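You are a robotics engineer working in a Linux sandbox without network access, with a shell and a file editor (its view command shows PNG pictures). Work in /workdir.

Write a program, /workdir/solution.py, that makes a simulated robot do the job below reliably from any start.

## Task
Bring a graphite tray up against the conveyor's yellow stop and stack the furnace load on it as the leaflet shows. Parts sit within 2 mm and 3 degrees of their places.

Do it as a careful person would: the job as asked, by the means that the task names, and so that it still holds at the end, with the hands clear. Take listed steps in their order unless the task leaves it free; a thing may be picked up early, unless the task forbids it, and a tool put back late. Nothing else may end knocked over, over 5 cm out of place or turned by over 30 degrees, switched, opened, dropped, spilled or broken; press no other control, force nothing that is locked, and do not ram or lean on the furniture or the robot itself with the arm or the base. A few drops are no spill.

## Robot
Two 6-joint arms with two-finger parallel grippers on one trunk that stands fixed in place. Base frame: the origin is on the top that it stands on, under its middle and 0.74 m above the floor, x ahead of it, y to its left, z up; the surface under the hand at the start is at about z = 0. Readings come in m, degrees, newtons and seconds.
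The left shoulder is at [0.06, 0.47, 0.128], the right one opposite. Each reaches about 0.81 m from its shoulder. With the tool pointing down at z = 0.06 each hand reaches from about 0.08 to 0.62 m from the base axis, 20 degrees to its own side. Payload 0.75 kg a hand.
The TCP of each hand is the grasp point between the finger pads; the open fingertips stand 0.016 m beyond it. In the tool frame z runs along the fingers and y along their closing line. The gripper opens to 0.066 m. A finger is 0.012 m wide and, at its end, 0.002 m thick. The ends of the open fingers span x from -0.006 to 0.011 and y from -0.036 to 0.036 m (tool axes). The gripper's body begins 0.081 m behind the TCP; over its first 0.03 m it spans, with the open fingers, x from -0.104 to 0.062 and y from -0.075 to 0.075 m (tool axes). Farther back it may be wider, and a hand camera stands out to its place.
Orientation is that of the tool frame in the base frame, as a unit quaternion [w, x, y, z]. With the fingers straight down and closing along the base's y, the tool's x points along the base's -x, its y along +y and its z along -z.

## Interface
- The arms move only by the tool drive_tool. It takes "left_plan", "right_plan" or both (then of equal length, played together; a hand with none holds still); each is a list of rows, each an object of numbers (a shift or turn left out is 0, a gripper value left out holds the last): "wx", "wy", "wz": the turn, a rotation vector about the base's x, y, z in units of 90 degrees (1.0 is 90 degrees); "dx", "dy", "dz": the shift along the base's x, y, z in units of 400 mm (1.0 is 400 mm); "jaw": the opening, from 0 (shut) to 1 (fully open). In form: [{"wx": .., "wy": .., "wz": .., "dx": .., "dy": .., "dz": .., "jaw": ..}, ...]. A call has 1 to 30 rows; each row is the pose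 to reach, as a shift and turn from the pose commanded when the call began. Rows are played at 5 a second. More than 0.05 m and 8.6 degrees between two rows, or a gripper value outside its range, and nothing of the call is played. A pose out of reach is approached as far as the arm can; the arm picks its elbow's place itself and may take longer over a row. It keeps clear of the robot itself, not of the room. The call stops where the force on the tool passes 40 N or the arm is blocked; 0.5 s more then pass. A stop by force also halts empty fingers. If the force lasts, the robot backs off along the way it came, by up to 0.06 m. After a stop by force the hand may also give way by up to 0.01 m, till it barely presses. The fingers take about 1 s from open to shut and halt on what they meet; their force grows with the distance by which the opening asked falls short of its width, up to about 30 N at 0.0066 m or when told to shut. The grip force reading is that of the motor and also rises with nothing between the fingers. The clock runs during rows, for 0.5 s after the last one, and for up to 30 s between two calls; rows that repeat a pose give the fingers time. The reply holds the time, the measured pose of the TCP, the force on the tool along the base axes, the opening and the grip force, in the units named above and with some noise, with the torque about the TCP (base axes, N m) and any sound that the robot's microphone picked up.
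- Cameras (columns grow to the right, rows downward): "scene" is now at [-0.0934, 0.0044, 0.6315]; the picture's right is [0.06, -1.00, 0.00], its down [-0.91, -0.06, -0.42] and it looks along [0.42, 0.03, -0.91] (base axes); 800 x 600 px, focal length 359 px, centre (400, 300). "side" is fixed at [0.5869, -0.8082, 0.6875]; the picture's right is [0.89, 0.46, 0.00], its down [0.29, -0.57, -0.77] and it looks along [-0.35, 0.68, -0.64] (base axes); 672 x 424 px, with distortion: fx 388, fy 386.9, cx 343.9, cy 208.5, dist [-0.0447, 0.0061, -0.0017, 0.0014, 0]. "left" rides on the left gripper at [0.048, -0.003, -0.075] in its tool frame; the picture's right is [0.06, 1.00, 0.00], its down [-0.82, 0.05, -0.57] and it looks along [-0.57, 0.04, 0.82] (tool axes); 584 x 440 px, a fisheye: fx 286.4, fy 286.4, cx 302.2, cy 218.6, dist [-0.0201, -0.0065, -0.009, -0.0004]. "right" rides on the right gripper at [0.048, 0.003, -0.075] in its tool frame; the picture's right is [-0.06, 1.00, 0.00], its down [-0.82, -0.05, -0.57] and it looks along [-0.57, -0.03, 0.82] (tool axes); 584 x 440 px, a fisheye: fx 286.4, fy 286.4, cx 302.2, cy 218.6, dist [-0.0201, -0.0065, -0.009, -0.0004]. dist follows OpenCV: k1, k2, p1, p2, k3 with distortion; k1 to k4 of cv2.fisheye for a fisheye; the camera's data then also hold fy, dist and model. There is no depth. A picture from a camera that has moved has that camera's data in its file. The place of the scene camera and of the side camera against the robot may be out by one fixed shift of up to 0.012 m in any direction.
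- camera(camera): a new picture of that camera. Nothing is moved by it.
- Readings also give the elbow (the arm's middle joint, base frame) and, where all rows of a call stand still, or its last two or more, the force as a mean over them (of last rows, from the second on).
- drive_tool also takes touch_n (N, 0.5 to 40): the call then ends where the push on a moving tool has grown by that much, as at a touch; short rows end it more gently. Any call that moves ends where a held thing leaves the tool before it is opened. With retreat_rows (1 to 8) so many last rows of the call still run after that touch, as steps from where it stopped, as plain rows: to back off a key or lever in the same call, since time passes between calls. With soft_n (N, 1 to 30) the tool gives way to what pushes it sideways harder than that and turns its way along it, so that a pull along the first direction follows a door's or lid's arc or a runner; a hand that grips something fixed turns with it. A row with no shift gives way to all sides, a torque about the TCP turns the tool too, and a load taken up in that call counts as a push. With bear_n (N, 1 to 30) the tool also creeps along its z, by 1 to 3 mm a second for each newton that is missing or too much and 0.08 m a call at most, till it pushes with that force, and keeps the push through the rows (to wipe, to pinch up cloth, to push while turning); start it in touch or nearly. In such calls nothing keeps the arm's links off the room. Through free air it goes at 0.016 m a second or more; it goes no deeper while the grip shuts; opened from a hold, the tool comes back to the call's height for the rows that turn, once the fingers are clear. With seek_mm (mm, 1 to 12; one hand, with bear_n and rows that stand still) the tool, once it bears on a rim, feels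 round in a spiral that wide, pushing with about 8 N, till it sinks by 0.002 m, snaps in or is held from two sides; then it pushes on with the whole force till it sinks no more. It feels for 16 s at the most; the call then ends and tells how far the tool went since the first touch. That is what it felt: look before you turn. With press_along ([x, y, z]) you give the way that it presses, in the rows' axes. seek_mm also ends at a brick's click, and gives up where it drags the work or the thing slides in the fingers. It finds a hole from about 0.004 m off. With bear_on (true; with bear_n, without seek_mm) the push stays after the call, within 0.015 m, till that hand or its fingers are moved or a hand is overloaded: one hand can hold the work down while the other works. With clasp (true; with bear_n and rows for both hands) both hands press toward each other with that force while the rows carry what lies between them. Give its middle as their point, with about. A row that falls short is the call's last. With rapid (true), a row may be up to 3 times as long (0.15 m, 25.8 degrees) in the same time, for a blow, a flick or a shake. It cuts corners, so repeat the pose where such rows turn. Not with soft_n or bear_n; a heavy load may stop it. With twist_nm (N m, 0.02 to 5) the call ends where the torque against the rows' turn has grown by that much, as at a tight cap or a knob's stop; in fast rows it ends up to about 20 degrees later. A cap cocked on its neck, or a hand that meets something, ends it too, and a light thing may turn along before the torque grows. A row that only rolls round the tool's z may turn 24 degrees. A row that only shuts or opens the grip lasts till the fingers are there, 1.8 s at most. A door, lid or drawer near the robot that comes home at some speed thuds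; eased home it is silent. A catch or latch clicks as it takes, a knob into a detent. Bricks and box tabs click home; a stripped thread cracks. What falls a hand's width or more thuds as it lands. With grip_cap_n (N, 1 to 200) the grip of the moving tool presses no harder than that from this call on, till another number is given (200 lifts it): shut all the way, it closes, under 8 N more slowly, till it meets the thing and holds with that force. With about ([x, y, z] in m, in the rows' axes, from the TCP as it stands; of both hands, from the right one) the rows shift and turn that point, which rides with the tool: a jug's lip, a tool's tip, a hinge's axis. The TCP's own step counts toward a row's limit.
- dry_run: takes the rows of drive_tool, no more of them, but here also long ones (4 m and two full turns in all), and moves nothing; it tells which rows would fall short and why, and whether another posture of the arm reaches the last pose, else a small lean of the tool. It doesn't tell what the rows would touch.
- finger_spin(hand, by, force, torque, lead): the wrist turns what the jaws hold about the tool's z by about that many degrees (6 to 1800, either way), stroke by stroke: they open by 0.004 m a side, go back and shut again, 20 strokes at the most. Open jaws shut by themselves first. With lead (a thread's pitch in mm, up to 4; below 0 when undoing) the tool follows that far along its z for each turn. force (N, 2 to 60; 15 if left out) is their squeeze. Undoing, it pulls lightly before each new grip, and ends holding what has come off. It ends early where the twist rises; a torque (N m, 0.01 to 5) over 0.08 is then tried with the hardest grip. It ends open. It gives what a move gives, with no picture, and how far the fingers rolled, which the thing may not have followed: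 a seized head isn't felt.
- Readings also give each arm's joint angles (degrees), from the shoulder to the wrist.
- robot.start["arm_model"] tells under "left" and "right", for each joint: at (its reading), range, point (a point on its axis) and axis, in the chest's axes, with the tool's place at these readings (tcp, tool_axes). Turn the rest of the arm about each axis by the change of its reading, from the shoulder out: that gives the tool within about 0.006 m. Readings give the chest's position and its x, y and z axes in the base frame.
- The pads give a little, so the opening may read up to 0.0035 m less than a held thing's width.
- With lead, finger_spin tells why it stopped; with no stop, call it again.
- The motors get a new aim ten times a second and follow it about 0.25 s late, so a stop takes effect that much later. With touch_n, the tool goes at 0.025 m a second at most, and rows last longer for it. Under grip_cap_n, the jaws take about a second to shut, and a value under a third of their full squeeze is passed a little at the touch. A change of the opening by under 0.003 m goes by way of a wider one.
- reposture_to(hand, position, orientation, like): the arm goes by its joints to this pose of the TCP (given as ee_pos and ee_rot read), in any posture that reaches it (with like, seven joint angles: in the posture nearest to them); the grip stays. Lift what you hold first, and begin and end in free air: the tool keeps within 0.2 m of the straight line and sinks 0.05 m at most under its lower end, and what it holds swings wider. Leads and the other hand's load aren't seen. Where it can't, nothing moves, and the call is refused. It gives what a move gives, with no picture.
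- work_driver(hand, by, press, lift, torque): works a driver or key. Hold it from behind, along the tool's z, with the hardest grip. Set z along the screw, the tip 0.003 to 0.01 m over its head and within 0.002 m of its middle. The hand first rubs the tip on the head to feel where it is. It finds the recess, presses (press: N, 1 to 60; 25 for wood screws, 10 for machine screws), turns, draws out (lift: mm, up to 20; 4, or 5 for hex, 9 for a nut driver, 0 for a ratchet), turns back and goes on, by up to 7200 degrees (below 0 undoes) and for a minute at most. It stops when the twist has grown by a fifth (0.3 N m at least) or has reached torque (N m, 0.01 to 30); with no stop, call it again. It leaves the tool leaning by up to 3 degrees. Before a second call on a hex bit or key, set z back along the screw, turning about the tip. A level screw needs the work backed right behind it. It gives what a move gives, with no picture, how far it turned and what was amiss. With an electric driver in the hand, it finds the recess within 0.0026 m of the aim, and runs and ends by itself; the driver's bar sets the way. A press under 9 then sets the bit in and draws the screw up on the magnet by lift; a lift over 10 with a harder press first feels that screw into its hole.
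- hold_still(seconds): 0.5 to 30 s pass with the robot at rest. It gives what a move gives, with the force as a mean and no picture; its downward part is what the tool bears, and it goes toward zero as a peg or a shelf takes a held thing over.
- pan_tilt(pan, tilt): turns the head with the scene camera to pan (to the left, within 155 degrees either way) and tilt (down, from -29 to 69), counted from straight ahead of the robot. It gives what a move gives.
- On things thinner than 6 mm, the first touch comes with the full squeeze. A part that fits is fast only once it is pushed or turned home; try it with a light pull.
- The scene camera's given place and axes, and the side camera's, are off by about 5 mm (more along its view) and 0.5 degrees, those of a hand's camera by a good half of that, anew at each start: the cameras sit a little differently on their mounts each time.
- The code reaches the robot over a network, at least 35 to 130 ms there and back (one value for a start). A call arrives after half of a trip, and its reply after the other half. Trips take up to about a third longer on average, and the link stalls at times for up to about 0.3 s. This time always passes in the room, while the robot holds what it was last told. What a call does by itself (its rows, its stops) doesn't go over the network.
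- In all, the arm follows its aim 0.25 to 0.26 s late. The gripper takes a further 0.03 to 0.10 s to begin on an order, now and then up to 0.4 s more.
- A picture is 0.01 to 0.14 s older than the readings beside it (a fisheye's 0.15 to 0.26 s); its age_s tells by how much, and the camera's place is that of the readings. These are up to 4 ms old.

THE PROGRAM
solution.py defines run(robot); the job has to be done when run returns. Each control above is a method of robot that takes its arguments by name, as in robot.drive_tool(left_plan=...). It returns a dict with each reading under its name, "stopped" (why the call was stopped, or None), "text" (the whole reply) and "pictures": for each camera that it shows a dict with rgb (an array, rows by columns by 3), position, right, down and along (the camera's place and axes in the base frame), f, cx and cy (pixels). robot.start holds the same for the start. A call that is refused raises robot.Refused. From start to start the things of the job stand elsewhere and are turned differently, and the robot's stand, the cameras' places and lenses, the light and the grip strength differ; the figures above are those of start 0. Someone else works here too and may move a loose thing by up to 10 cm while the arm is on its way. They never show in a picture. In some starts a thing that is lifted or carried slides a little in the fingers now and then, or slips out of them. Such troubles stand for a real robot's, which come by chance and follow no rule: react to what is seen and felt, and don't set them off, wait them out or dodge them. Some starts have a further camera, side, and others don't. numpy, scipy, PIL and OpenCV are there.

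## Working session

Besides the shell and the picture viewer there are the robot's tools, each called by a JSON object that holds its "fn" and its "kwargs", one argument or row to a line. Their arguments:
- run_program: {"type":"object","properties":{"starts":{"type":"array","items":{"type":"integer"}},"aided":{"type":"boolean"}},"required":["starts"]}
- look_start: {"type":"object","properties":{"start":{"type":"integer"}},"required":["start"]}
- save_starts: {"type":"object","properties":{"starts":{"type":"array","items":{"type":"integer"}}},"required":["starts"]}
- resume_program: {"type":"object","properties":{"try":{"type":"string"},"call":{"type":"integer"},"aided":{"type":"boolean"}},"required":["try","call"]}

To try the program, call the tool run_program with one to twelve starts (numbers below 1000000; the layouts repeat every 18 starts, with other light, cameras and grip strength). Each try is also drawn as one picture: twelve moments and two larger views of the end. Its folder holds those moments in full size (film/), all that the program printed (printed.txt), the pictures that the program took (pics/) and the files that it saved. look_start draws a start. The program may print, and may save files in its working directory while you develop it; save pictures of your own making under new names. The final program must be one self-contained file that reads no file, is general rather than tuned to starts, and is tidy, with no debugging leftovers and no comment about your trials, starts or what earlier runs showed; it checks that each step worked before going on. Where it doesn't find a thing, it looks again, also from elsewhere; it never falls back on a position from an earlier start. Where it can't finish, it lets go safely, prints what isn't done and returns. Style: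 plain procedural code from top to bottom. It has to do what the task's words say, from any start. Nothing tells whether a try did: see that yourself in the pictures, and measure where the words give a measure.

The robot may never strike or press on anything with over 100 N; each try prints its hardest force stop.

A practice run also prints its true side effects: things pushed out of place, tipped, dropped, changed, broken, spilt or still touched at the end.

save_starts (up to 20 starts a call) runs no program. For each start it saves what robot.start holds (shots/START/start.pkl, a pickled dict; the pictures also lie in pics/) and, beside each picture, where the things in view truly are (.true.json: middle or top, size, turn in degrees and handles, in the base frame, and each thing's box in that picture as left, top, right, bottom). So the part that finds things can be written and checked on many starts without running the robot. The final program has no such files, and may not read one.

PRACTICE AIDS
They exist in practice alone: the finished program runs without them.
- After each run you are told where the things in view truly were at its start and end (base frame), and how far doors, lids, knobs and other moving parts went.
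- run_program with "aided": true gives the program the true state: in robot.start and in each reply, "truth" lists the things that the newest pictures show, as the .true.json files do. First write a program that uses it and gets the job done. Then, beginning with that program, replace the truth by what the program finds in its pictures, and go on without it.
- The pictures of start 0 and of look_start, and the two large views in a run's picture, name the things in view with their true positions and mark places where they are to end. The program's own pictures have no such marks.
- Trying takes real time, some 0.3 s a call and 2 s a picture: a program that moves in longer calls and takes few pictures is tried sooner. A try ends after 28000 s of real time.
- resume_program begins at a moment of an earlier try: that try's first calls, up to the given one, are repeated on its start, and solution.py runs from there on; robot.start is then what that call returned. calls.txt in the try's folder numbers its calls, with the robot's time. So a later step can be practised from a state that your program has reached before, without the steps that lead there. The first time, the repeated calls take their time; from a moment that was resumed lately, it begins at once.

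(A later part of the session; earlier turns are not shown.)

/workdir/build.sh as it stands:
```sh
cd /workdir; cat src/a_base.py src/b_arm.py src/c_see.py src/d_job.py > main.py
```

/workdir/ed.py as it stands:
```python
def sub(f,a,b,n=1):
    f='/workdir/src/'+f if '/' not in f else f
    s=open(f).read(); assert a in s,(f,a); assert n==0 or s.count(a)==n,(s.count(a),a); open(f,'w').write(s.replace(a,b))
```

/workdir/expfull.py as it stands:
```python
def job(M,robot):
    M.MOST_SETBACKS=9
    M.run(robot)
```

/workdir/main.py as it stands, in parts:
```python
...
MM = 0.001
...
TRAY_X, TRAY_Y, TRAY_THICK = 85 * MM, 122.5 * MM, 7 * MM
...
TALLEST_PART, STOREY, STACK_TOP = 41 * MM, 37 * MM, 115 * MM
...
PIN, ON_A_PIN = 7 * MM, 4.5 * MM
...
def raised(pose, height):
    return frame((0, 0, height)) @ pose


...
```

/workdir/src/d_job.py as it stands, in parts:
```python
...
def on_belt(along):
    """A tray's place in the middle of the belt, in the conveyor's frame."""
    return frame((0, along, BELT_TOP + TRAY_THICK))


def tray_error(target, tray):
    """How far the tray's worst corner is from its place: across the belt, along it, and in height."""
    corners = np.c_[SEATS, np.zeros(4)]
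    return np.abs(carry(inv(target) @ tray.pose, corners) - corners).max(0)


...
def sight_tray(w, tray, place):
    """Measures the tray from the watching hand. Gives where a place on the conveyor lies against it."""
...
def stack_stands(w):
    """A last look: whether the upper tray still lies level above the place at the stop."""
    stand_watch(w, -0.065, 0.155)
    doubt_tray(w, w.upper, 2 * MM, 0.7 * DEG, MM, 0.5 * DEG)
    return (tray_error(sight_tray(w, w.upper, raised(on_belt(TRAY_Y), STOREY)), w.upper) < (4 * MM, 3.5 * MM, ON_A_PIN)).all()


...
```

```bash
cd /workdir; sed -n 381,730p src/c_see.py
```

```text
def find_conveyor(w):
    """Looks with the scene camera, and failing that with each hand from several places."""
    for arm, spot in [(None, None)] * 2 + list(product(w.arms, [(0.3, -0.1, 0), (0.3, 0.1, 0), (0.3, -0.3, 0), (0.3, 0.3, 0)])):
        if arm:
            joints = view_of(w, arm, spot, 0.38, tilt=0.0)[1]
            if joints is None:
                continue
            go(w, arm, joints)
        name = arm.name if arm else "scene"
        pose = sight_conveyor(develop(w.robot.camera(camera=name)["pictures"][name], arm))
        if pose is not None:
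            w.conveyor, w.card = pose, pose @ frame((RAIL_OUT + 0.02, 0.19, 0))
            renew_doubt(w, 48, [15 * MM, 15 * MM, 2 * DEG])
            return
    raise Setback("the conveyor was not found")


def tray_on_belt(w, pics, others):
    """The rough pose of a tray besides these others, as a stretch of the belt that shows no green."""
    stations = np.arange(0, BELT_END, 2 * MM)
    green, seen = np.zeros(len(stations)), np.zeros(len(stations))
    for pic in pics:
        spots = carry(w.conveyor, grid(np.linspace(-0.06, 0.06, 13), stations, [BELT_TOP + 3 * MM]))
        classes = look_up(pic.classes, pixels_of(pic, spots), UNSEEN)
        weight = (classes != UNSEEN) * ((pic.pose[2, 3] - BELT_TOP) / norm(spots - pic.pose[:3, 3], axis=1)) ** 6
        green += (weight * (classes == GREEN)).reshape(13, -1).sum(0)
        seen += weight.reshape(13, -1).sum(0)
    green, known = green / (seen + 1e-9), seen > 0.3
    centres = stations[(stations > TRAY_Y - 4 * MM) & (stations < BELT_END - TRAY_Y)]
    off = np.abs(stations - centres[:, None])
    on, beside = (off < TRAY_Y) & known, (off > TRAY_Y) & (off < TRAY_Y + 14 * MM) & known
    scores = ((beside * green).sum(1) - (on * green).sum(1)) / 14 - (on.sum(1) < 90)
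    for tray in others:
        scores[np.abs(centres - along_belt(w, tray.pose)) < 2 * TRAY_Y - 6 * MM] = -1
    return w.conveyor @ frame((0, centres[np.argmax(scores)], BELT_TOP + TRAY_THICK)) if scores.max() > 0.1 else None


def find_trays(w, pics):
    for index in range(len(w.trays), 2):
        pose = tray_on_belt(w, pics, w.trays)
        if pose is not None:
            w.trays.append(Record(kind="tray", index=index, pose=pose, held=False))
            doubt_tray(w, w.trays[-1], 4 * MM, DEG)


def find_card(w, pics):
    """Locates the leaflet as a rectangle that is brighter in red than what is around it."""
    slant = np.hypot(1, CARD_LEAN)
    outline = rectangle(0, CARD_TOP * slant, -CARD_HALF, CARD_HALF, 0, (14, 20))
    outward = np.cross(outline[:, 3:6] - outline[:, :3], (0, 0, 1))
    outward /= norm(outward, axis=1, keepdims=True)
    plane = spin(1, -np.arctan2(1, CARD_LEAN))
    strips = [np.vstack([carry(plane, middles(outline) + side * width * outward) for width in (0.005, 0.015, 0.035)])
              for side in (-1, 1)]
    reds = [np.where((pic.classes == UNSEEN) | covered(pic, pic.pose, placed(w.conveyor, conveyor_solids()), 2 * MM),
                     np.nan, np.log(pic.soft[..., 0] + 10)) for pic in pics]
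    guess = w.conveyor @ frame((RAIL_OUT + 0.08, 0.19, 0))

    def contrast(trials):
        total = 0
        for pic, red in zip(pics, reds):
            inner, outer = (look_up(red, pixels_of(pic, carry(guess @ planar(trials), strip)), np.nan) for strip in strips)
            total = total + np.nansum(np.clip(inner - outer, -0.5, 0.8), -1)
        return total

    found = search(contrast, np.diag([0.04, 0.06, 8 * DEG]) ** 2, 10)
    if contrast(found) > 30:
        w.card = guess @ planar(found)
    return contrast(found) > 30


def find_fingers(arm, pics):
    """Shifts the camera on its mount until the fingers' outline is darker inside than outside."""
    light = np.log(np.mean([pic.soft.sum(2) for pic in pics], 0) + 30)
    edges = finger_edges(pics[0].opening)
    starts, ends = (project(pics[0], carry(inv(arm.mount), edges[:, i:i + 3])).reshape(2, -1, 2) for i in (0, 3))
    outward = (ends - starts)[..., ::-1] * (1, -1)
    outward *= (outward * (starts - starts.mean(1, keepdims=True))).sum(2, keepdims=True)
    outward = (outward / norm(outward, axis=2, keepdims=True)).reshape(-1, 2)

    def contrast(shifts):
        pixels = project(pics[0], carry(inv(arm.mount @ frame(shifts)), middles(edges)))
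        steps = [look_up(light, pixels + width * outward, 0) - look_up(light, pixels - width * outward, 0)
                 for width in (1.5, 4, 9)]
        return np.clip(steps, -0.3, 0.3).sum((0, -1))

    arm.mount = arm.mount @ frame(max((search(contrast, np.eye(3) * (5 * MM) ** 2, 10) for _ in range(3)), key=contrast))
    arm.fingers_found = True


def calibrate(w, arm, views):
    """Looks at the conveyor from several sides, then fits all those pictures afresh with what they taught.
    A view is a place along the belt, a distance, and the hand's turn and tilt in degrees."""
    before, conveyor, doubt, trays = dict(vars(arm)), w.conveyor, w.doubt.copy(), list(w.trays)
    for _ in range(3):
        pics = [look_at(w, [arm], carry(w.conveyor, (0, along, BELT_TOP + 0.02)), span, turn * DEG, tilt * DEG)
                for along, span, turn, tilt in views]
        pics = sorted(filter(None, pics), key=lambda pic: pic.fitted)
        if pics:
            find_fingers(arm, pics)
        for _ in range(2):
            find_trays(w, [pic for pic in pics if pic.fitted])
            renew_doubt(w, 18 * arm.index, arm_doubt())
            for pic in pics:
                fit_scene(w, pic)
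        if sum(pic.fitted and pic.matched[1] > 0.57 * pic.shown[1] for pic in pics) >= len(views) - 1:
            return pics
        arm.offsets, arm.base, arm.mount, arm.fingers_found = before["offsets"], before["base"], before["mount"], False
        w.conveyor, w.doubt, w.trays = conveyor, doubt.copy(), list(trays)
        views = [(along + 0.02, span + 0.03, -turn, tilt - 7) for along, span, turn, tilt in views]
    raise Setback(f"the {arm.name} arm could not be calibrated")


# ---------------------------------------------------------------- finding the things

def fit_thing(w, pic, kind, pose, sigmas, but=None):
    """Fits a part or a tray from a first guess, within these errors of its shift and of its turn.
    Gives its pose, the share of its edges that are in sight, and how well those match."""
    spread, state = np.diag(np.square(sigmas)), np.zeros(6)
    solids = [solid for solid in obstacles(w, but, *load_of(w, but)) if distance([pose[:3, 3]], [solid])[0] < 0.12]
    back, span = inv(pic.pose), norm(pose[:3, 3] - pic.pose[:3, 3])
    wide = np.clip(max(sigmas[:2]) / span * pic.lens["f"], 1.3, 5)

    def poses_at(state):
        return [back @ frame(state[:3]) @ pose @ frame(turn=state[3:])]

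    for scales in ([wide, (wide + 1.3) / 2, 1.3], [1.3, 0.9]):
        here = pic.pose @ poses_at(state)[0]
        if kind == "tray":
            body = edges = tray_in_sight(w, pic, pic.pose, but, here, solids)
        else:
            edges = part_edges(kind, carry(inv(here), pic.pose[:3, 3]))
            body = in_sight(pic, pic.pose, here, edges, solids)
        state, _, matched, shown = track(pic, [body], poses_at, state, spread, scales)
    return Record(kind=kind, pose=pic.pose @ poses_at(state)[0], sight=len(body) / max(1, len(edges)), span=span,
                  match=matched[0] / (shown[0] + 1e-9), evidence=matched[0] - 0.5 * shown[0])


def part_sigmas(shift, lift, lean):
    return [shift, shift, lift, lean, lean, 1e-5]


def refind_tray(w, tray):
    """Looks for a tray that has been moved along the belt, or has fallen onto what lay below it."""
    along, others = along_belt(w, tray.pose), [other for other in w.trays if other is not tray]
    last, flat = tray.pose, BELT_TOP + TRAY_THICK
    put_tray(w, tray, raised(last, -1))
    pics = [look_at(w, w.arms[:1], carry(w.conveyor, (0, along + shift, flat)), 0.26, RANDOM.uniform(25, 55) * DEG)
            for shift in (-0.1, 0.06, 0)]
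    pics = list(filter(None, pics))
    guesses = [pose for pose in [tray_on_belt(w, pics, others), last] if pose is not None]
    guesses += [w.conveyor @ frame((0, along + shift, flat + (front + rear) / 2), ((rear - front) / (2 * TRAY_Y), 0, 0))
                for front, rear, shift in MM * grid((0, 40, 20), (0, 40, 20), (0, 12, -12, 24, -24, 36, 48, 60))]
    best = Record(match=0, evidence=0, pose=last)
    for guess in guesses if pics else []:
        for _ in range(2):
            fit = fit_thing(w, pics[-1], "tray", guess, [4 * MM, 6 * MM, 5 * MM, 3 * DEG, 2 * DEG, 2 * DEG], tray)
            best, guess = max(best, fit, key=lambda f: f.evidence), fit.pose
        if best.match > 0.75:
            break
    put_tray(w, tray, best.pose)
    if best.match < 0.55:
        raise Setback("a tray was not found")
    doubt_tray(w, tray, 2 * MM, DEG, 2 * MM, DEG)
    if abs(best.pose[2, 3] - flat) < 2.5 * MM and lean_of(best.pose) < 2 * DEG:
        put_tray(w, tray, frame(np.r_[best.pose[:2, 3], flat], turn_of(best.pose) * (0, 0, 1)))
        doubt_tray(w, tray, 2 * MM, DEG)
    for pic in pics[::-1]:
        fit_scene(w, pic)


def grounds(w):
    """What a loose part can rest on: the table, the belt and the trays, each with its height."""
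    trays = [Record(solid=thing_solids(tray)[0], height=tray.pose[2, 3], tray=tray) for tray in w.trays if not tray.held]
    return [Record(solid=box(-1, 1, -1, 1, -1, 0), height=0, tray=None, colour=BLUE),
            Record(solid=placed(w.conveyor, conveyor_solids())[3], height=BELT_TOP, tray=None, colour=GREEN)] + trays


def pale_areas(pic, area, colour):
    """The pixels of an area of this colour that are paler than round about."""
    red, green, blue = np.moveaxis(blur(pic.soft, 0.8), -1, 0)
    depth = ((blue if colour == BLUE else green) - red) / (red + green + blue + 30)
    small, weight = depth[2::4, 2::4], (area & (depth > 0.04))[2::4, 2::4].astype(np.float32)
    around = 0.04
    for _ in range(3):
        plain = weight * (small > around - 0.025)
        around = (blur(plain * small, 12) + 1e-4 * small.max()) / (blur(plain, 12) + 1e-4)
    return depth < cv2.resize(around, depth.shape[::-1]) - 0.05


def disc(radius):
    return cv2.getStructuringElement(cv2.MORPH_ELLIPSE, (2 * int(radius) + 1,) * 2)


def busy_areas(pic, area, tray):
    """The pixels of a tray among edges that are not its own. Its sheen makes brightness useless."""
    light = np.log(blur(pic.soft.sum(2), 0.8) + 30)
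    edges = (cv2.morphologyEx(light, cv2.MORPH_GRADIENT, np.ones((3, 3))) > 0.14) * cv2.erode(area.astype(np.uint8), disc(3))
    pose = pic.trays.get(tray.index, tray.pose)
    own = tray_edges(carry(inv(pose), pic.pose[:3, 3]), True)
    pieces = pixels_of(pic, carry(pose, own[own[:, 7] > 0, :6].reshape(-1, 3))).reshape(-1, 2, 2)
    cv2.polylines(edges, list(np.round(pieces).astype(np.int32)), False, 0, 5)
    per_mm = pic.lens["f"] * MM / max(0.12, pic.pose[2, 3] - pose[2, 3])
    return cv2.morphologyEx(cv2.morphologyEx(edges, cv2.MORPH_CLOSE, disc(9 * per_mm)), cv2.MORPH_OPEN, disc(3 * per_mm)) > 0


def stands_out(pic, area, ground):
    """For each pixel of a ground's area: +1 where something seems to lie on it, else -1."""
    marked = busy_areas(pic, area, ground.tray) if ground.tray else pale_areas(pic, area, ground.colour)
    return (area * (2 * marked - 1)).astype(np.float32)


def at_height(pic, pixels, height):
    directions = rays(pic, pixels) @ pic.pose[:3, :3].T
    return pic.pose[:3, 3] + directions * ((height - pic.pose[2, 3]) / np.minimum(directions[..., 2], -0.05))[..., None]


def match_outline(pic, evidence, kind, pose):
    """Slides a part's outline over the evidence; gives the best score and its pose."""
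    centre = carry(pose, half_way(kind))
    per_mm = pic.lens["f"] * MM / norm(centre - pic.pose[:3, 3])
    half, reach = int(30 * per_mm), int(20 * per_mm)
    corner = np.round(pixels_of(pic, centre)).astype(int) - half
    outline = np.zeros((2 * half + 1, 2 * half + 1), np.uint8)
    for radius, bottom, top in SHAPES[kind].steps:
        corners = pixels_of(pic, carry(pose, np.vstack([hoop(radius, z, 24) for z in (bottom, top)]))) - corner
        cv2.fillConvexPoly(outline, cv2.convexHull(np.round(corners * 8).astype(np.int32)), 1, shift=3)
    halo = cv2.dilate(outline, disc(5 * per_mm)) - outline
    template = (outline / outline.sum() - halo / halo.sum()).astype(np.float32) / 2
    size = 2 * (half + reach) + 1
    window = cv2.warpAffine(evidence, np.c_[np.eye(2), reach - corner], (size, size))
    _, score, _, at = cv2.minMaxLoc(cv2.matchTemplate(window, template, cv2.TM_CCORR))
    moved = at_height(pic, pixels_of(pic, centre) + at - reach, centre[2])
    return score, frame(moved - centre) @ pose


def identify(w, pic, evidence, spot, lacking, last):
    """The part that best explains a patch at this spot, or None. The kinds that are lacking are
    favoured, and so is the part that was last seen here; those alone may have fallen over or
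    strayed onto the conveyor."""
    guesses = [(last.kind, last.pose)] if last else []
    for kind, shape in SHAPES.items():
        was_here = last is not None and last.kind == kind
        may_have_fallen = w.begun and (kind in lacking or was_here and fallen(last))
        for lean in [0] + (shape.falls if may_have_fallen else []) if spot[2] < MM or was_here or kind in lacking else []:
            outlines = [match_outline(pic, evidence, kind, frame(spot) @ resting(kind, heading, lean))
                        for heading in np.arange(18 if 0 < lean < np.pi else 1) * 20 * DEG]
            guesses += [(kind, pose) for outline, pose in sorted(outlines, key=lambda found: -found[0])[:4] if outline > 0.25]
    fits, uneven, solids = [], spot[2] > BELT_TOP + MM, obstacles(w)
    for kind, pose in guesses:
        sigmas = part_sigmas(2 * MM, 1.5 * MM if uneven else MM, (8 if abs(pose[2, 2]) < 0.7 else 4 if uneven else 0.2) * DEG)
        fit = fit_thing(w, pic, kind, pose, sigmas)
        as_before = last is not None and last.kind == kind and fit.pose[:3, 2] @ last.pose[:3, 2] > 0.9
        fit.score = fit.match + max(0.3 * as_before, match_outline(pic, evidence, kind, fit.pose)[0])
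        fit.score -= 0.1 * fallen(fit) + 0.1 * (kind not in lacking and not as_before)
        in_free_space = distance([centre_of(fit)], solids)[0] > 4 * MM
        if in_free_space and fit.sight > 0.5 and fit.match > 0.5 and fit.score > (0.9 if as_before else 1.1):
            fits.append(fit)
    return max(fits, key=lambda fit: fit.score, default=None)


def open_view(w, pic, points):
    """Which points the picture shows well enough to find a part there."""
    reach = points - pic.pose[:3, 3]
    good = (norm(reach, axis=1) < 0.4) & (-reach[:, 2] > 0.6 * norm(reach, axis=1))
    for corner in hoop(15 * MM, 0, 4):
        good &= look_up(pic.classes, pixels_of(pic, points + corner), UNSEEN) != UNSEEN
    good[good] = ~hidden(pic.pose[:3, 3], points[good], room_solids(w) + [thing_solids(tray)[0] for tray in w.trays])
    return good


def patches(w, pic, evidence, height):
    """The spots at this height where something of a part's size stands out."""
    steps = np.arange(-110, 111) * 3 * MM
    spots = grid(pic.pose[0, 3] + steps, pic.pose[1, 3] + steps, [height + 0.01])
    plan = look_up(evidence, pixels_of(pic, spots), 0).reshape(len(steps), -1).astype(np.float32)
    blob = blur(plan, 3) - blur(plan, 9)
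    peaks = np.flatnonzero((blob > 0.3) & (blob == cv2.dilate(blob, np.ones((9, 9)))) & (blur(plan, 3) > -0.2))
    peaks = peaks[open_view(w, pic, spots[peaks])]
    return list(spots[peaks[np.argsort(-blob.ravel()[peaks])]] - (0, 0, 0.01))


def loose_parts(w):
    return [part for part in w.parts if not part.held and not part.place]


def lacking_kinds(w):
    return [kind for kind, shape in SHAPES.items() if sum(part.kind == kind for part in w.parts) < shape.count]


def forget(w, part):
    w.parts = [other for other in w.parts if other is not part]
    w.last_seen = centre_of(part)


def note_parts(w, pic):
    """Brings the list of loose parts up to date with what the picture shows."""
    loose, eye, last_seen = loose_parts(w), pic.pose[:3, 3], w.last_seen
    centres = np.array([centre_of(part) for part in loose]).reshape(-1, 3)
    doubted = [part for part, shown, centre in zip(loose, open_view(w, pic, centres), centres)
               if shown and norm(centre - eye) < max(0.25, part.span)]
    lacking = lacking_kinds(w)
    astray = w.begun and (lacking or any(centre_of(part)[2] > BELT_TOP for part in doubted))
    for part in doubted:
        forget(w, part)
    surfaces = grounds(w)[:None if astray else 1]
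    which = cast(eye, pic.rays @ pic.pose[:3, :3].T, [ground.solid for ground in surfaces] + obstacles(w), 1.5 * MM)[1]
    for index, ground in enumerate(surfaces):
        evidence = stands_out(pic, spread_out(pic, which == index) & (pic.classes != UNSEEN), ground)
        known = [(np.r_[centre_of(part)[:2], ground.height], part) for part in doubted
                 if 0 < centre_of(part)[2] - ground.height < 30 * MM]
        for spot, last in known + [(spot, None) for spot in patches(w, pic, evidence, ground.height)]:
            if any(norm(centre_of(part) - spot - (0, 0, 0.01)) < 20 * MM for part in w.parts):
                continue
            fit = identify(w, pic, evidence, spot, lacking, last)
            if fit is None or any(norm(centre_of(part) - centre_of(fit)) < 19 * MM for part in w.parts):
                continue
            same = [part for part in doubted if norm(centre_of(part) - centre_of(fit)) < 12 * MM]
            part = same[0] if same else Record(span=np.inf, held=False, place=None, moves=0, failures=0, tried=[])
            if fit.span < 1.3 * part.span or norm(centre_of(part) - centre_of(fit)) > 4 * MM:
                part.kind, part.pose, part.span = fit.kind, fit.pose, fit.span
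            w.parts.append(part)
            doubted = [other for other in doubted if other is not part]
    w.last_seen = centre_of(doubted[0]) if doubted else last_seen


def seek_parts(w, enough, radius=1.0):
    """Looks outward from where a part was last seen, until enough is found or all has been seen."""
    cells = grid(np.arange(-0.02, 0.68, 0.02), np.arange(-0.56, 0.59, 0.02), [0.01])
    for ground in sorted(grounds(w), key=lambda ground: ground.height) if w.begun else []:
        over = distance(cells * (1, 1, 0) + (0, 0, ground.height - 5 * MM), [ground.solid]) < 0
        cells[over, 2] = ground.height + 0.01
    reach = np.min([norm(cells[:, :2] - arm.shoulder[:2], axis=1) for arm in w.arms], 0)
    centre = w.last_seen[:2]
    cells = cells[(reach < 0.69) & (distance(cells, room_solids(w)) > 8 * MM) & (norm(cells[:, :2] - centre, axis=1) < radius)]
    while len(cells) and not enough():
        worth = np.exp(-norm(cells[:, :2] - centre, axis=1) / 0.15)
        target = np.argmax((norm(cells[:, None] - cells, axis=2) < 0.1) @ worth)
        pic = look_at(w, w.arms, cells[target], RANDOM.uniform(0.22, 0.28) if w.begun else 0.28, RANDOM.uniform(-30, 30) * DEG)
        done = norm(cells - cells[target], axis=1) < (0.03 if pic else 0.06)
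        if pic:
            note_parts(w, pic)
            done |= open_view(w, pic, cells)
        cells = cells[~done]
    return enough()
```

```bash
cd /workdir; for f in runs/0{1[5-8],2}*_start*/log.txt; do if grep -q "stacked against\|leaving the stack" $f; then echo -n "$f "; grep SIGHT $f | tail -1 | cut -c1-80; fi; done; cat hooks.py | head -150
```

```text
runs/015_start36/log.txt [383 757s] SIGHT [0.14 0.37 1.31] [0.21 0.18 0.1 ] tool [301.8   24.15 112.06] F
runs/016_start37/log.txt [380 773s] SIGHT [-0.13  1.18  0.05] [-0.12  0.23 -0.18] tool [291.86  27.25 112
runs/016_start39/log.txt [400 817s] SIGHT [-0.21  0.81 -0.37] [-0.14  0.07 -0.14] tool [300.36  27.36 112
runs/016_start40/log.txt [416 866s] SIGHT [-0.3   0.59 -0.26] [-0.06  0.1  -0.06] tool [303.86  76.83 111
runs/016_start41/log.txt [405 822s] SIGHT [0.64 0.   1.4 ] [0.13 0.   0.02] tool [297.11 -24.03 108.45] F
runs/016_start43/log.txt [382 788s] SIGHT [-0.02  0.36  0.78] [ 0.13  0.2  -0.11] tool [294.66  27.99 118
runs/017_start38/log.txt [600 1291s] SIGHT [-0.17  0.58  0.76] [ 0.38 -0.19 -0.27] tool [338.96 469.1  22
runs/017_start42/log.txt [516 1102s] SIGHT [-0.78  0.38  1.24] [ 0.3   0.07 -0.18] tool [339.44 469.15 22
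runs/017_start44/log.txt [637 1407s] SIGHT [-1.39  1.74  0.44] [ 0.31 -0.25 -0.29] tool [341.47 469.8  22
runs/017_start45/log.txt [505 1036s] SIGHT [-0.62 -0.41  1.39] [ 0.34  0.03 -0.02] tool [337.79 470.83 22
runs/017_start46/log.txt [590 1260s] SIGHT [-1.34  1.61  1.4 ] [0.4  0.14 0.3 ] tool [338.88 469.15 221.0
runs/017_start47/log.txt [559 1180s] SIGHT [-0.68 -0.75  0.19] [-0.05  0.17 -0.34] tool [337.76 468.92 22
runs/017_start48/log.txt [521 1064s] SIGHT [-1.28  0.72  0.54] [ 0.2  -0.09 -0.12] tool [338.6  471.04 22
runs/017_start49/log.txt [618 1276s] SIGHT [-1.24  0.2   0.43] [0.07 0.34 0.49] tool [339.17 469.92 223.2
runs/018_start50/log.txt [568 1176s] SIGHT [-0.47  0.3   0.72] [ 0.06  0.13 -0.07] tool [338.71 469.19 22
runs/018_start51/log.txt [479 939s] SIGHT [-0.64 -0.46  0.89] [ 0.17  0.01 -0.24] tool [339.04 470.88 221
runs/018_start52/log.txt [515 1040s] SIGHT [-0.62 -1.02  2.41] [ 0.6  -0.38 -0.15] tool [339.19 471.51 22
runs/018_start53/log.txt [533 1103s] SIGHT [-0.3  -0.66  2.21] [ 0.52 -0.19  0.06] tool [340.26 469.83 22
runs/018_start54/log.txt [559 1164s] SIGHT [ 0.16 -0.54  1.95] [ 0.45 -0.04 -0.38] tool [339.36 469.95 22
runs/018_start55/log.txt [529 1069s] SIGHT [ 0.46 -0.77  1.79] [ 0.34 -0.37 -0.36] tool [339.7  471.75 22
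runs/018_start56/log.txt [502 1027s] SIGHT [ 0.47 -0.23  1.68] [ 0.43  0.6  -0.04] tool [339.65 469.61 22
runs/018_start57/log.txt [523 1078s] SIGHT [0.19 0.57 1.79] [ 0.45  0.18 -0.11] tool [337.43 469.29 222.5
runs/020_start1004/log.txt [628 1357s] SIGHT [0.31 0.09 2.12] [ 0.59 -0.38 -0.47] tool [337.71 470.43 222.1
runs/020_start1006/log.txt [602 1260s] SIGHT [-0.08 -1.04  1.89] [0.71 0.23 0.21] tool [337.74 471.19 223.3
runs/020_start1008/log.txt [374 753s] SIGHT [-0.51  0.06  1.68] [0.19 0.13 0.17] tool [304.05  23.25 110.85
runs/020_start1009/log.txt [569 1162s] SIGHT [-0.14  0.4   1.57] [ 0.41  0.27 -0.29] tool [338.52 470.65 22
runs/025_start1006/log.txt [720 1518s] SIGHT [-1.18  1.19 -0.35] [ 0.06  0.21 -0.13] tool [339.47 470.71 22
runs/025_start1008/log.txt [586 1130s] SIGHT [-1.13  0.97  1.28] [0.29 0.18 0.19] tool [339.88 471.38 221.1
runs/025_start1009/log.txt [563 1132s] SIGHT [-0.53  0.23  1.27] [0.41 0.32 0.04] tool [339.07 471.51 224.8
runs/025_start60/log.txt [508 1045s] SIGHT [ 0.24 -0.47  1.57] [ 0.3  -0.06  0.01] tool [337.95 469.22 22
runs/025_start65/log.txt [424 868s] SIGHT [-0.29  0.28  0.72] [0.11 0.22 0.11] tool [302.29  28.1  113.47
runs/025_start72/log.txt [546 1119s] SIGHT [-0.25 -0.97  1.31] [0.19 0.15 0.05] tool [340.17 470.77 221.2
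runs/025_start73/log.txt [552 1105s] SIGHT [-0.23  0.41  0.27] [ 0.26  0.06 -0.3 ] tool [339.41 469.87 22
runs/025_start77/log.txt [564 1136s] SIGHT [-1.03  1.07  0.96] [ 0.27 -0.32 -0.07] tool [337.6  468.78 22
runs/026_start74/log.txt [573 1197s] SIGHT [-0.11 -0.13  0.36] [ 0.29  0.1  -0.14] tool [339.19 470.02 22
runs/026_start75/log.txt [658 1308s] SIGHT [-0.31  0.51  1.3 ] [ 0.4   0.43 -0.01] tool [337.36 470.49 22
runs/026_start76/log.txt [575 1214s] SIGHT [ 0.68 -0.36  1.3 ] [ 0.22  0.27 -0.52] tool [337.55 470.49 22
runs/026_start78/log.txt [572 1208s] SIGHT [-0.29 -0.07  1.15] [ 0.28  0.15 -0.09] tool [340.94 469.96 22
runs/026_start79/log.txt [545 1108s] SIGHT [ 0.18 -0.76  1.12] [ 0.21  0.01 -0.14] tool [339.67 469.94 22
runs/026_start80/log.txt [567 1162s] SIGHT [ 0.65 -0.69  3.1 ] [ 0.64 -0.36 -0.52] tool [338.91 470.38 22
"""Development prints, patched over the program's functions."""
import numpy as np, time
np.set_printoptions(suppress=True,precision=2,linewidth=200)
def install(M,robot):
    def wrap(name,after,before=None):
        f=getattr(M,name,None)
        if f is None: return
        def g(*a,**k):
            try: before and before(*a,**k)
            except Exception as e: print('hook',name,repr(e))
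            r=f(*a,**k)
            try: after and after(r,*a,**k)
            except Exception as e: print('hook',name,repr(e))
            return r
        setattr(M,name,g)
    def P(*a): print(f'[{robot.n} {robot.t:.0f}s]',*a,flush=True)
    M.P=P; D=np.degrees; mm=lambda p:p[:3,3]*1000
    def truth(name,near):
        c=[t for t in (robot.truth or []) if name in t['name']]
        if not c: return None
        t=min(c,key=lambda t:np.linalg.norm(np.array(t['centre'])-near[:3]))
        return ([round(1000*v) for v in t['centre']],t['tilt'],t['yaw']) if np.hypot(*(np.array(t['centre'][:2])-near[:2]))<0.03 else None
    M.truth=truth
    def desc(p): return f"{p.kind}({','.join(str(round(v*1000)) for v in M.centre_of(p))} lean {D(M.lean_of(p.pose)):.0f} to {D(np.arctan2(p.pose[1,2],p.pose[0,2])):.0f})"
    M.desc=desc
    def ph(pic,w,arm):
        pic.n=robot.n
        P('photo',arm.name,pic.fitted,'off',(M.carry(w.conveyor@M.inv(pic.conveyor),M.tool_at(arm)[:3,3])*1000-mm(M.tool_at(arm))).round(1) if pic.fitted else '',pic.matched/(pic.shown+1e-9),pic.shown.astype(int),{k:(mm(M.inv(pic.conveyor)@v),D(M.turn_of(M.inv(pic.conveyor)@v))) for k,v in pic.trays.items()}.__repr__().replace('array','')) if hasattr(pic,'matched') else P('photo',arm.name)
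    wrap('photo',ph)
    def cal(r,w,arm,v): P('CAL',arm.name,[int(100*p.matched[0]/p.shown[0]) for p in r],D(arm.offsets),'mount',mm(arm.mount),'base',(M.carry(arm.base,arm.shoulder)-arm.shoulder)*1000,D(M.turn_of(arm.base)))
    wrap('calibrate',cal)
    wrap('find_conveyor',lambda r,w:P('conveyor',mm(w.conveyor),D(M.turn_of(w.conveyor))))
    wrap('find_card',lambda r,w,p:P('card',r,mm(w.card),D(M.turn_of(w.card))))
    wrap('note_parts',lambda r,w,p:P('parts',len(w.parts),''.join(sorted(q.kind[0] for q in M.loose_parts(w))),*[f'ODD {desc(q)} {truth(q.kind,M.centre_of(q))}' for q in M.loose_parts(w) if M.fallen(q) or q.pose[2,3]>.02]))
    def tv(r,w,arm,goal,o=None): P('travel',arm.name,mm(M.tool_at(arm,goal)),'q',D(goal).round(),'miss',D(arm.joints-goal))
    wrap('travel',tv)
    n0=[0]
    def st0(*a,**k): n0[0]=robot.n
    def st(r,w,arm,goal,*a,**k): P('settle',robot.n-n0[0],'miss',mm(M.tool_at(arm))-mm(M.tool_at(arm,goal)),'bias',D(arm.bias))
    wrap('settle',st,st0)
    wrap('descend',lambda r,w,arm,pose,*a:P('descend miss',mm(M.tool_at(arm))-mm(pose),D(M.turn_of(M.tool_at(arm)@M.inv(pose))),'tilt',round(180-D(M.lean_of(pose)))))
    wrap('close_on',lambda r,w,arm,t,*a:P('CLOSED',t.kind,round(arm.opening*1000,1),'grip',mm(arm.grip),arm.grip[:3,2]))
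    wrap('pick',None,lambda w,arm,part,*a:P('PICK',arm.name,desc(part),truth(part.kind,M.centre_of(part))))
    wrap('measure_grip',lambda r,w,arm,pic:P('inhand',r,mm(arm.grip),D(arm.grip[:2,2]),'grasp',mm(arm.grasp)))
    def lo(r,w,arm,target,*a):
        P('LOWERED',arm.holds.kind,mm(arm.holds.pose)-mm(target),'lean',D(arm.holds.pose[:2,2]),'tool',round(180-D(M.lean_of(M.tool_at(arm)))),'F',arm.reading[arm.name+'_ft_force'])
    wrap('lower_onto',lo)
    def sp(f,w,pic,place):
        if f.clear: P('  sight',place.kind,mm(place.seat)[:2],f'pic {pic.n} sight {f.sight:.2f} match {f.match:.2f} lean {D(f.lean):.1f}','T' if f.telling else '',truth(place.kind,mm(place.tray.pose@place.seat)/1000+(0,0,.01)))
    wrap('sight_place',sp)
    wrap('guide',lambda r,w,p,*a:P('guided',mm(w.arms[0].holds.pose)-mm(p),D(M.turn_of(w.arms[0].holds.pose@M.inv(p))),'bias',D(w.arms[0].bias)))
    wrap('sight_tray',lambda r,w,t,p:P('SIGHT',mm(M.inv(r)@t.pose),D(M.turn_of(M.inv(r)@t.pose)),'tool',mm(M.tool_at(w.arms[0])),'F',w.arms[0].reading['left_ft_force'],truth('tray',t.pose[:3,3])))
    wrap('release_tray',lambda r,w,t:P('TRAY SET',mm(M.inv(w.conveyor)@t.pose),D(M.turn_of(M.inv(w.conveyor)@t.pose)),truth('tray',t.pose[:3,3])))
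    wrap('refind_tray',lambda r,w,t:P('REFOUND',mm(t.pose),D(M.turn_of(t.pose)),truth('tray',t.pose[:3,3])))
    wrap('push_tray',None,lambda w,t,way:P('PUSH',way))
    oft=M.fit_thing
    def ft(w,pic,kind,pose,*a):
        r=oft(w,pic,kind,pose,*a)
        if __import__('sys')._getframe(1).f_code.co_name=='descend': P('  last look',f'{r.sight:.2f} {r.match:.2f}',mm(r.pose)-mm(pose))
        return r
    M.fit_thing=ft
    wrap('put_aside',lambda r,w,arm,t:P('ASIDE'))
    wrap('recover',lambda r,w:P('RECOVERED',len(w.parts)))
    wrap('inspect',lambda r,w,p:P('INSPECTED',[q.done for q in p]),lambda w,p:P('INSPECT'))
    wrap('survey',lambda r,w:P('SURVEY',len(w.parts),''.join(sorted(q.kind[0] for q in w.parts))))
    for s in ('make_room','square_up','stack_tray'): wrap(s,None,lambda w,s=s:P(s.upper()))
    od=M.drive
    def dr(w,arm,path,*a,**k):
        r=od(w,arm,path,*a,**k)
        if __import__('sys')._getframe(1).f_code.co_name=='descend': P('  descent goal q',D(path[-1]).round(1),'miss',D(arm.joints-path[-1]),mm(M.tool_at(arm))-mm(M.tool_at(arm,path[-1])),'bias',D(arm.bias),'F',arm.reading[arm.name+'_ft_force'],arm.reading['text'][:0])
        return r
    M.drive=dr
```

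```bash
cd /workdir; cat > tmp/e15.py <<'E'
import sys; sys.path.insert(0,'/workdir')
from ed import sub
sub('src/d_job.py','''    """A last look: whether the upper tray still lies level above the place at the stop."""''','''    """A last look: whether the upper tray still lies on its pins above the place at the stop."""''')
sub('src/d_job.py','''    return (tray_error(sight_tray(w, w.upper, raised(on_belt(TRAY_Y), STOREY)), w.upper) < (4 * MM, 3.5 * MM, ON_A_PIN)).all()''','''    return (tray_error(sight_tray(w, w.upper, raised(on_belt(TRAY_Y), STOREY)), w.upper) < (4 * MM, 4 * MM, PIN)).all()''')
E
python tmp/e15.py; sh build.sh; ls tmp/*.png | head -80; ls start0/pics
```

```text
tmp/a.png
tmp/b.png
tmp/leaf.png
tmp/m.png
tmp/m0.png
tmp/m1.png
tmp/m2.png
tmp/v.png
000_left.json
000_left.png
000_right.json
000_right.png
000_scene.json
000_scene.png
000_side.json
000_side.png
```

View /workdir/start0/pics/000_scene.png

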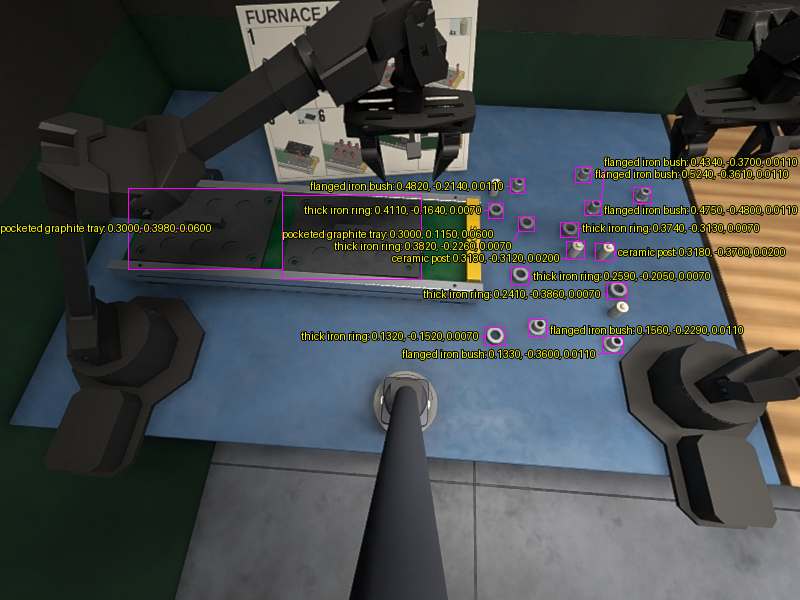

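View /workdir/start0/pics/000_side.png

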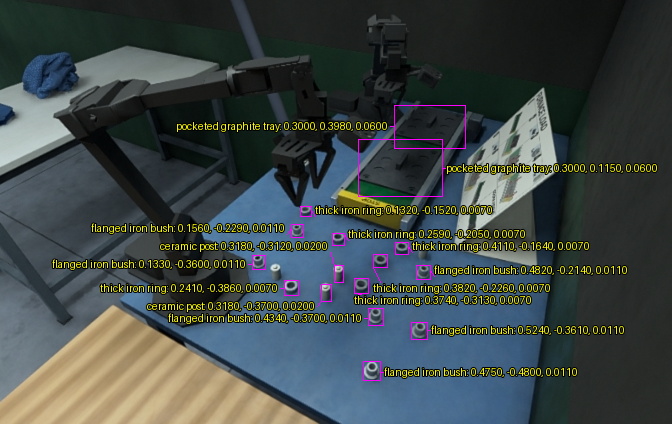

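```bash
cd /workdir; grep -n -B14 -A22 "tray cannot be made out" runs/026_start75/log.txt | cut -c1-230
```

```text
523-[469 941s] travel right [ 534.13 -217.52   69.95] q [ 27. -52.  73.   3.  49.  -0.] miss [ 0.21  0.01 -0.01  0.16  0.21 -0.18]
524-[470 941s] photo right False off  [0.   0.77] [ 0 77] {}
525-[470 941s] parts 16 bbbbb
526-[472 946s] settle 1 miss [ 0.05 -0.3  -2.89] bias [-0.1  -1.02 -0.54  0.16  0.04 -0.17]
527-[473 946s] photo right False off  [0.   0.82] [ 0 77] {}
528-[473 946s]   last look 1.00 0.60 [-0.67 -0.55  1.38]
529-[474 949s]   descent goal q [ 27.2 -45.6  70.8   2.8  44.9  -0.2] miss [-0.02 -0.22  0.13  0.38 -0.17 -0.64] [-0.15  0.8   1.63] bias [-0.1  -1.02 -0.54  0.16  0.04 -0.17] F [-5.4, -2.0, 1.3] 
530-[475 950s] descend miss [-0.34  0.99  1.23] [ 0.23 -0.07  0.32] tilt 20
531-[476 951s] CLOSED bush 18.5 grip [ 7.99  0.   25.98] [-0.34  0.   -0.94]
532-[478 954s] photo right False off  [0. 0.] [0 0] {}
533-[478 954s] inhand True [ 8.44 -0.02 24.2 ] [-19.16   0.47] grasp [ 8.44 -0.02 23.3 ]
534-[479 961s] travel right [253.98  86.79 147.29] q [ 70. -43.  43.   4.  71.  -3.] miss [-0.18 -0.4  -0.04  0.27  0.46 -0.43]
535-[480 961s] photo right False off  [0.52 0.   0.82] [ 62   0 192] {}
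536-[480 961s] inhand True [ 8.49  0.06 24.39] [-19.46  -0.28] grasp [ 8.44 -0.02 23.3 ]
537:Setback: the tray cannot be made out.
538-[481 965s] travel right [129.9   -0.29  60.82] q [ 81. -62.  91.   0.  41.   3.] miss [-0.11  0.06 -0.17 -0.43 -0.08  0.57]
539-[482 965s] photo right False off  [0.96 0.  ] [42  0] {}
540-[482 965s] inhand True [ 8.51 -0.23 24.46] [-19.58   1.19] grasp [ 8.44 -0.02 23.3 ]
541-[483 969s] settle 1 miss [-0.87 -0.46 -1.18] bias [ 0.06 -0.87 -0.45  0.08 -0.2  -0.18]
542-[484 970s] LOWERED bush [-0.92  1.45  0.92] lean [ 0.28 -0.22] tool 20 F [-1.5, -6.1, 4.7]
543-[487 975s] ASIDE
544-[488 982s] travel right [ 340. -470.  220.] q [ -1. -94.  96.   2.  88.   2.] miss [-0.06 -0.32  0.15 -0.07 -0.15 -0.12]
545-[489 987s] travel left [232.18 -22.11 199.91] q [-71. -49.  40.   2.  93. -36.] miss [-0.04  0.26 -0.22 -0.13  0.59 -0.09]
546-[490 987s] photo left False off  [0.49 0.74] [269  77] {}
547-[491 990s] travel left [280.65  98.44 220.72] q [-55. -54.  46. -10. 111. -30.] miss [ 0.29 -0.05  0.67 -0.06 -0.39  0.07]
548-[492 990s] photo left False off  [0.62 0.64] [348  77] {}
549-[493 992s] travel left [258.65  40.67 216.54] q [-62. -50.  39.  -8. 106. -48.] miss [-0.08  0.07  0.01  0.    0.2  -0.13]
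550-[494 992s] photo left True off [ 0.6 -2.1 -3.9] [0.78 0.56] [320  77] {}
551-[494 992s] REFOUND [300.34  30.12  90.43] [-0.02  0.12 -0.09] ([300, 30, 98], 0, -90.0)
552-[494 992s] RECOVERED 16
553-[494 992s] PICK left bush(128,2,11 lean 0 to 0) ([129, 3, 11], 0, -58.0)
554-[495 999s] travel left [128.96  -0.05  76.5 ] q [-80. -53.  70.  -3.  73.  -6.] miss [ 0.05  0.31  0.14  0.01 -0.13 -0.09]
555-[496 999s] photo left True off [ 0.9 -0.4  1. ] [0.94 0.75 0.89] [88 77 33] {1: (([  0.51, 123.19,  90.37]), ([-0.07,  0.09, -0.3 ]))}
556-[496 999s] parts 16 bbbbb
557-[498 1004s] settle 1 miss [ 0.36 -0.63  1.95] bias [ 0.05 -0.97 -0.54 -0.13  0.22  0.08]
558-[499 1004s] photo left False off  [0.98 0.83] [34 77] {}
559-[499 1004s]   last look 1.00 0.83 [-0.23 -0.09 -0.87]
```

```bash
cd /workdir; cat mk.sh; sh mk.sh expfull.py; cat solution.py; cat tmp/chk.py
```

```text
# usage: mk.sh experiment.py  -> solution.py that runs a frozen copy of main.py with logging
cd /workdir; sh build.sh; n=$(date +%H%M%S); mkdir -p frozen/$n; cp main.py hooks.py dbg.py frozen/$n/; cp $1 frozen/$n/exp.py
cat > solution.py <<EOT
import os; os.environ['OMP_NUM_THREADS']='1'; os.environ['OPENBLAS_NUM_THREADS']='1'
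import sys, traceback; sys.path.insert(0,'/workdir/frozen/$n')
import main, hooks, dbg, exp, cv2
cv2.setNumThreads(1)
def run(robot):
    r=dbg.Tap(robot); out=sys.stdout; sys.stdout=open('log.txt','w'); hooks.install(main,r)
    try: exp.job(main,r)
    except Exception: traceback.print_exc(file=sys.stdout)
    sys.stdout.close(); sys.stdout=out
    print(''.join(l[:150] for l in open('log.txt').readlines()[-2:]))
EOT
import os; os.environ['OMP_NUM_THREADS']='1'; os.environ['OPENBLAS_NUM_THREADS']='1'
import sys, traceback; sys.path.insert(0,'/workdir/frozen/072643')
import main, hooks, dbg, exp, cv2
cv2.setNumThreads(1)
def run(robot):
    r=dbg.Tap(robot); out=sys.stdout; sys.stdout=open('log.txt','w'); hooks.install(main,r)
    try: exp.job(main,r)
    except Exception: traceback.print_exc(file=sys.stdout)
    sys.stdout.close(); sys.stdout=out
    print(''.join(l[:150] for l in open('log.txt').readlines()[-2:]))
# final true offsets (mm) from an aided run's last sightings
import sys,pickle,numpy as np
np.set_printoptions(suppress=True,precision=2,linewidth=200)
P=np.array([(x,y) for y in (58,0,-58) for x in (48,-48)]); S=np.array([(x,y) for y in (104,-104) for x in (66,-66)])
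A={k:[] for k in ('ring','post','upper','bush','bushL')}
for run in sys.argv[1:]:
    f=open(run+'/calls.pkl','rb'); seen=[]
    while True:
        try: n,kw,r=pickle.load(f)
        except Exception: break
        if r.get('truth'): seen.append(r['truth'])
    T=[t for s in seen for t in s]
    def last(name,xyz,tol=6):
        c=[t for t in T if name in t['name'] and np.abs(np.array(t['centre'])*1000-xyz).max()<tol]
        return c[-1] if c else None
    y0=min((29,79,-21),key=lambda y:last('tray',(300,y,98)) is None)
    lo,up=last('tray',(300,y0,60)),last('tray',(300,y0,98))
    if not up: print(run,'no stack'); continue
    c=lambda t:np.array(t['centre'][:2])*1000; bad=[]
    def offs(name,base,pts,z):
        out=[]
        for p in pts:
            t=last(name,np.r_[c(base)+p,z])
            if t is None: bad.append(name+' unseen'); continue
            if t['tilt'] or round(t['centre'][2]*1000)!=z: bad.append((name,t['tilt'],t['centre']))
            out.append(c(t)-c(base)-p)
        return np.array(out)
    o=dict(ring=offs('ring',lo,P,57),post=offs('post',lo,S,70),upper=offs('tray',lo,[(0,0)],98),bush=offs('bush',up,P,99)); o['bushL']=o['bush']+o['upper']
    for k in o: A[k]+=list(o[k])
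    print(run[5:],'lower',c(lo)-(300,y0),*[f'{k} {v.mean(0)}' for k,v in o.items()],'max',np.linalg.norm(o['bushL'],axis=1).max().round(1),bad)
for k,v in A.items(): print(k,np.mean(v,0),np.std(v,0))
```

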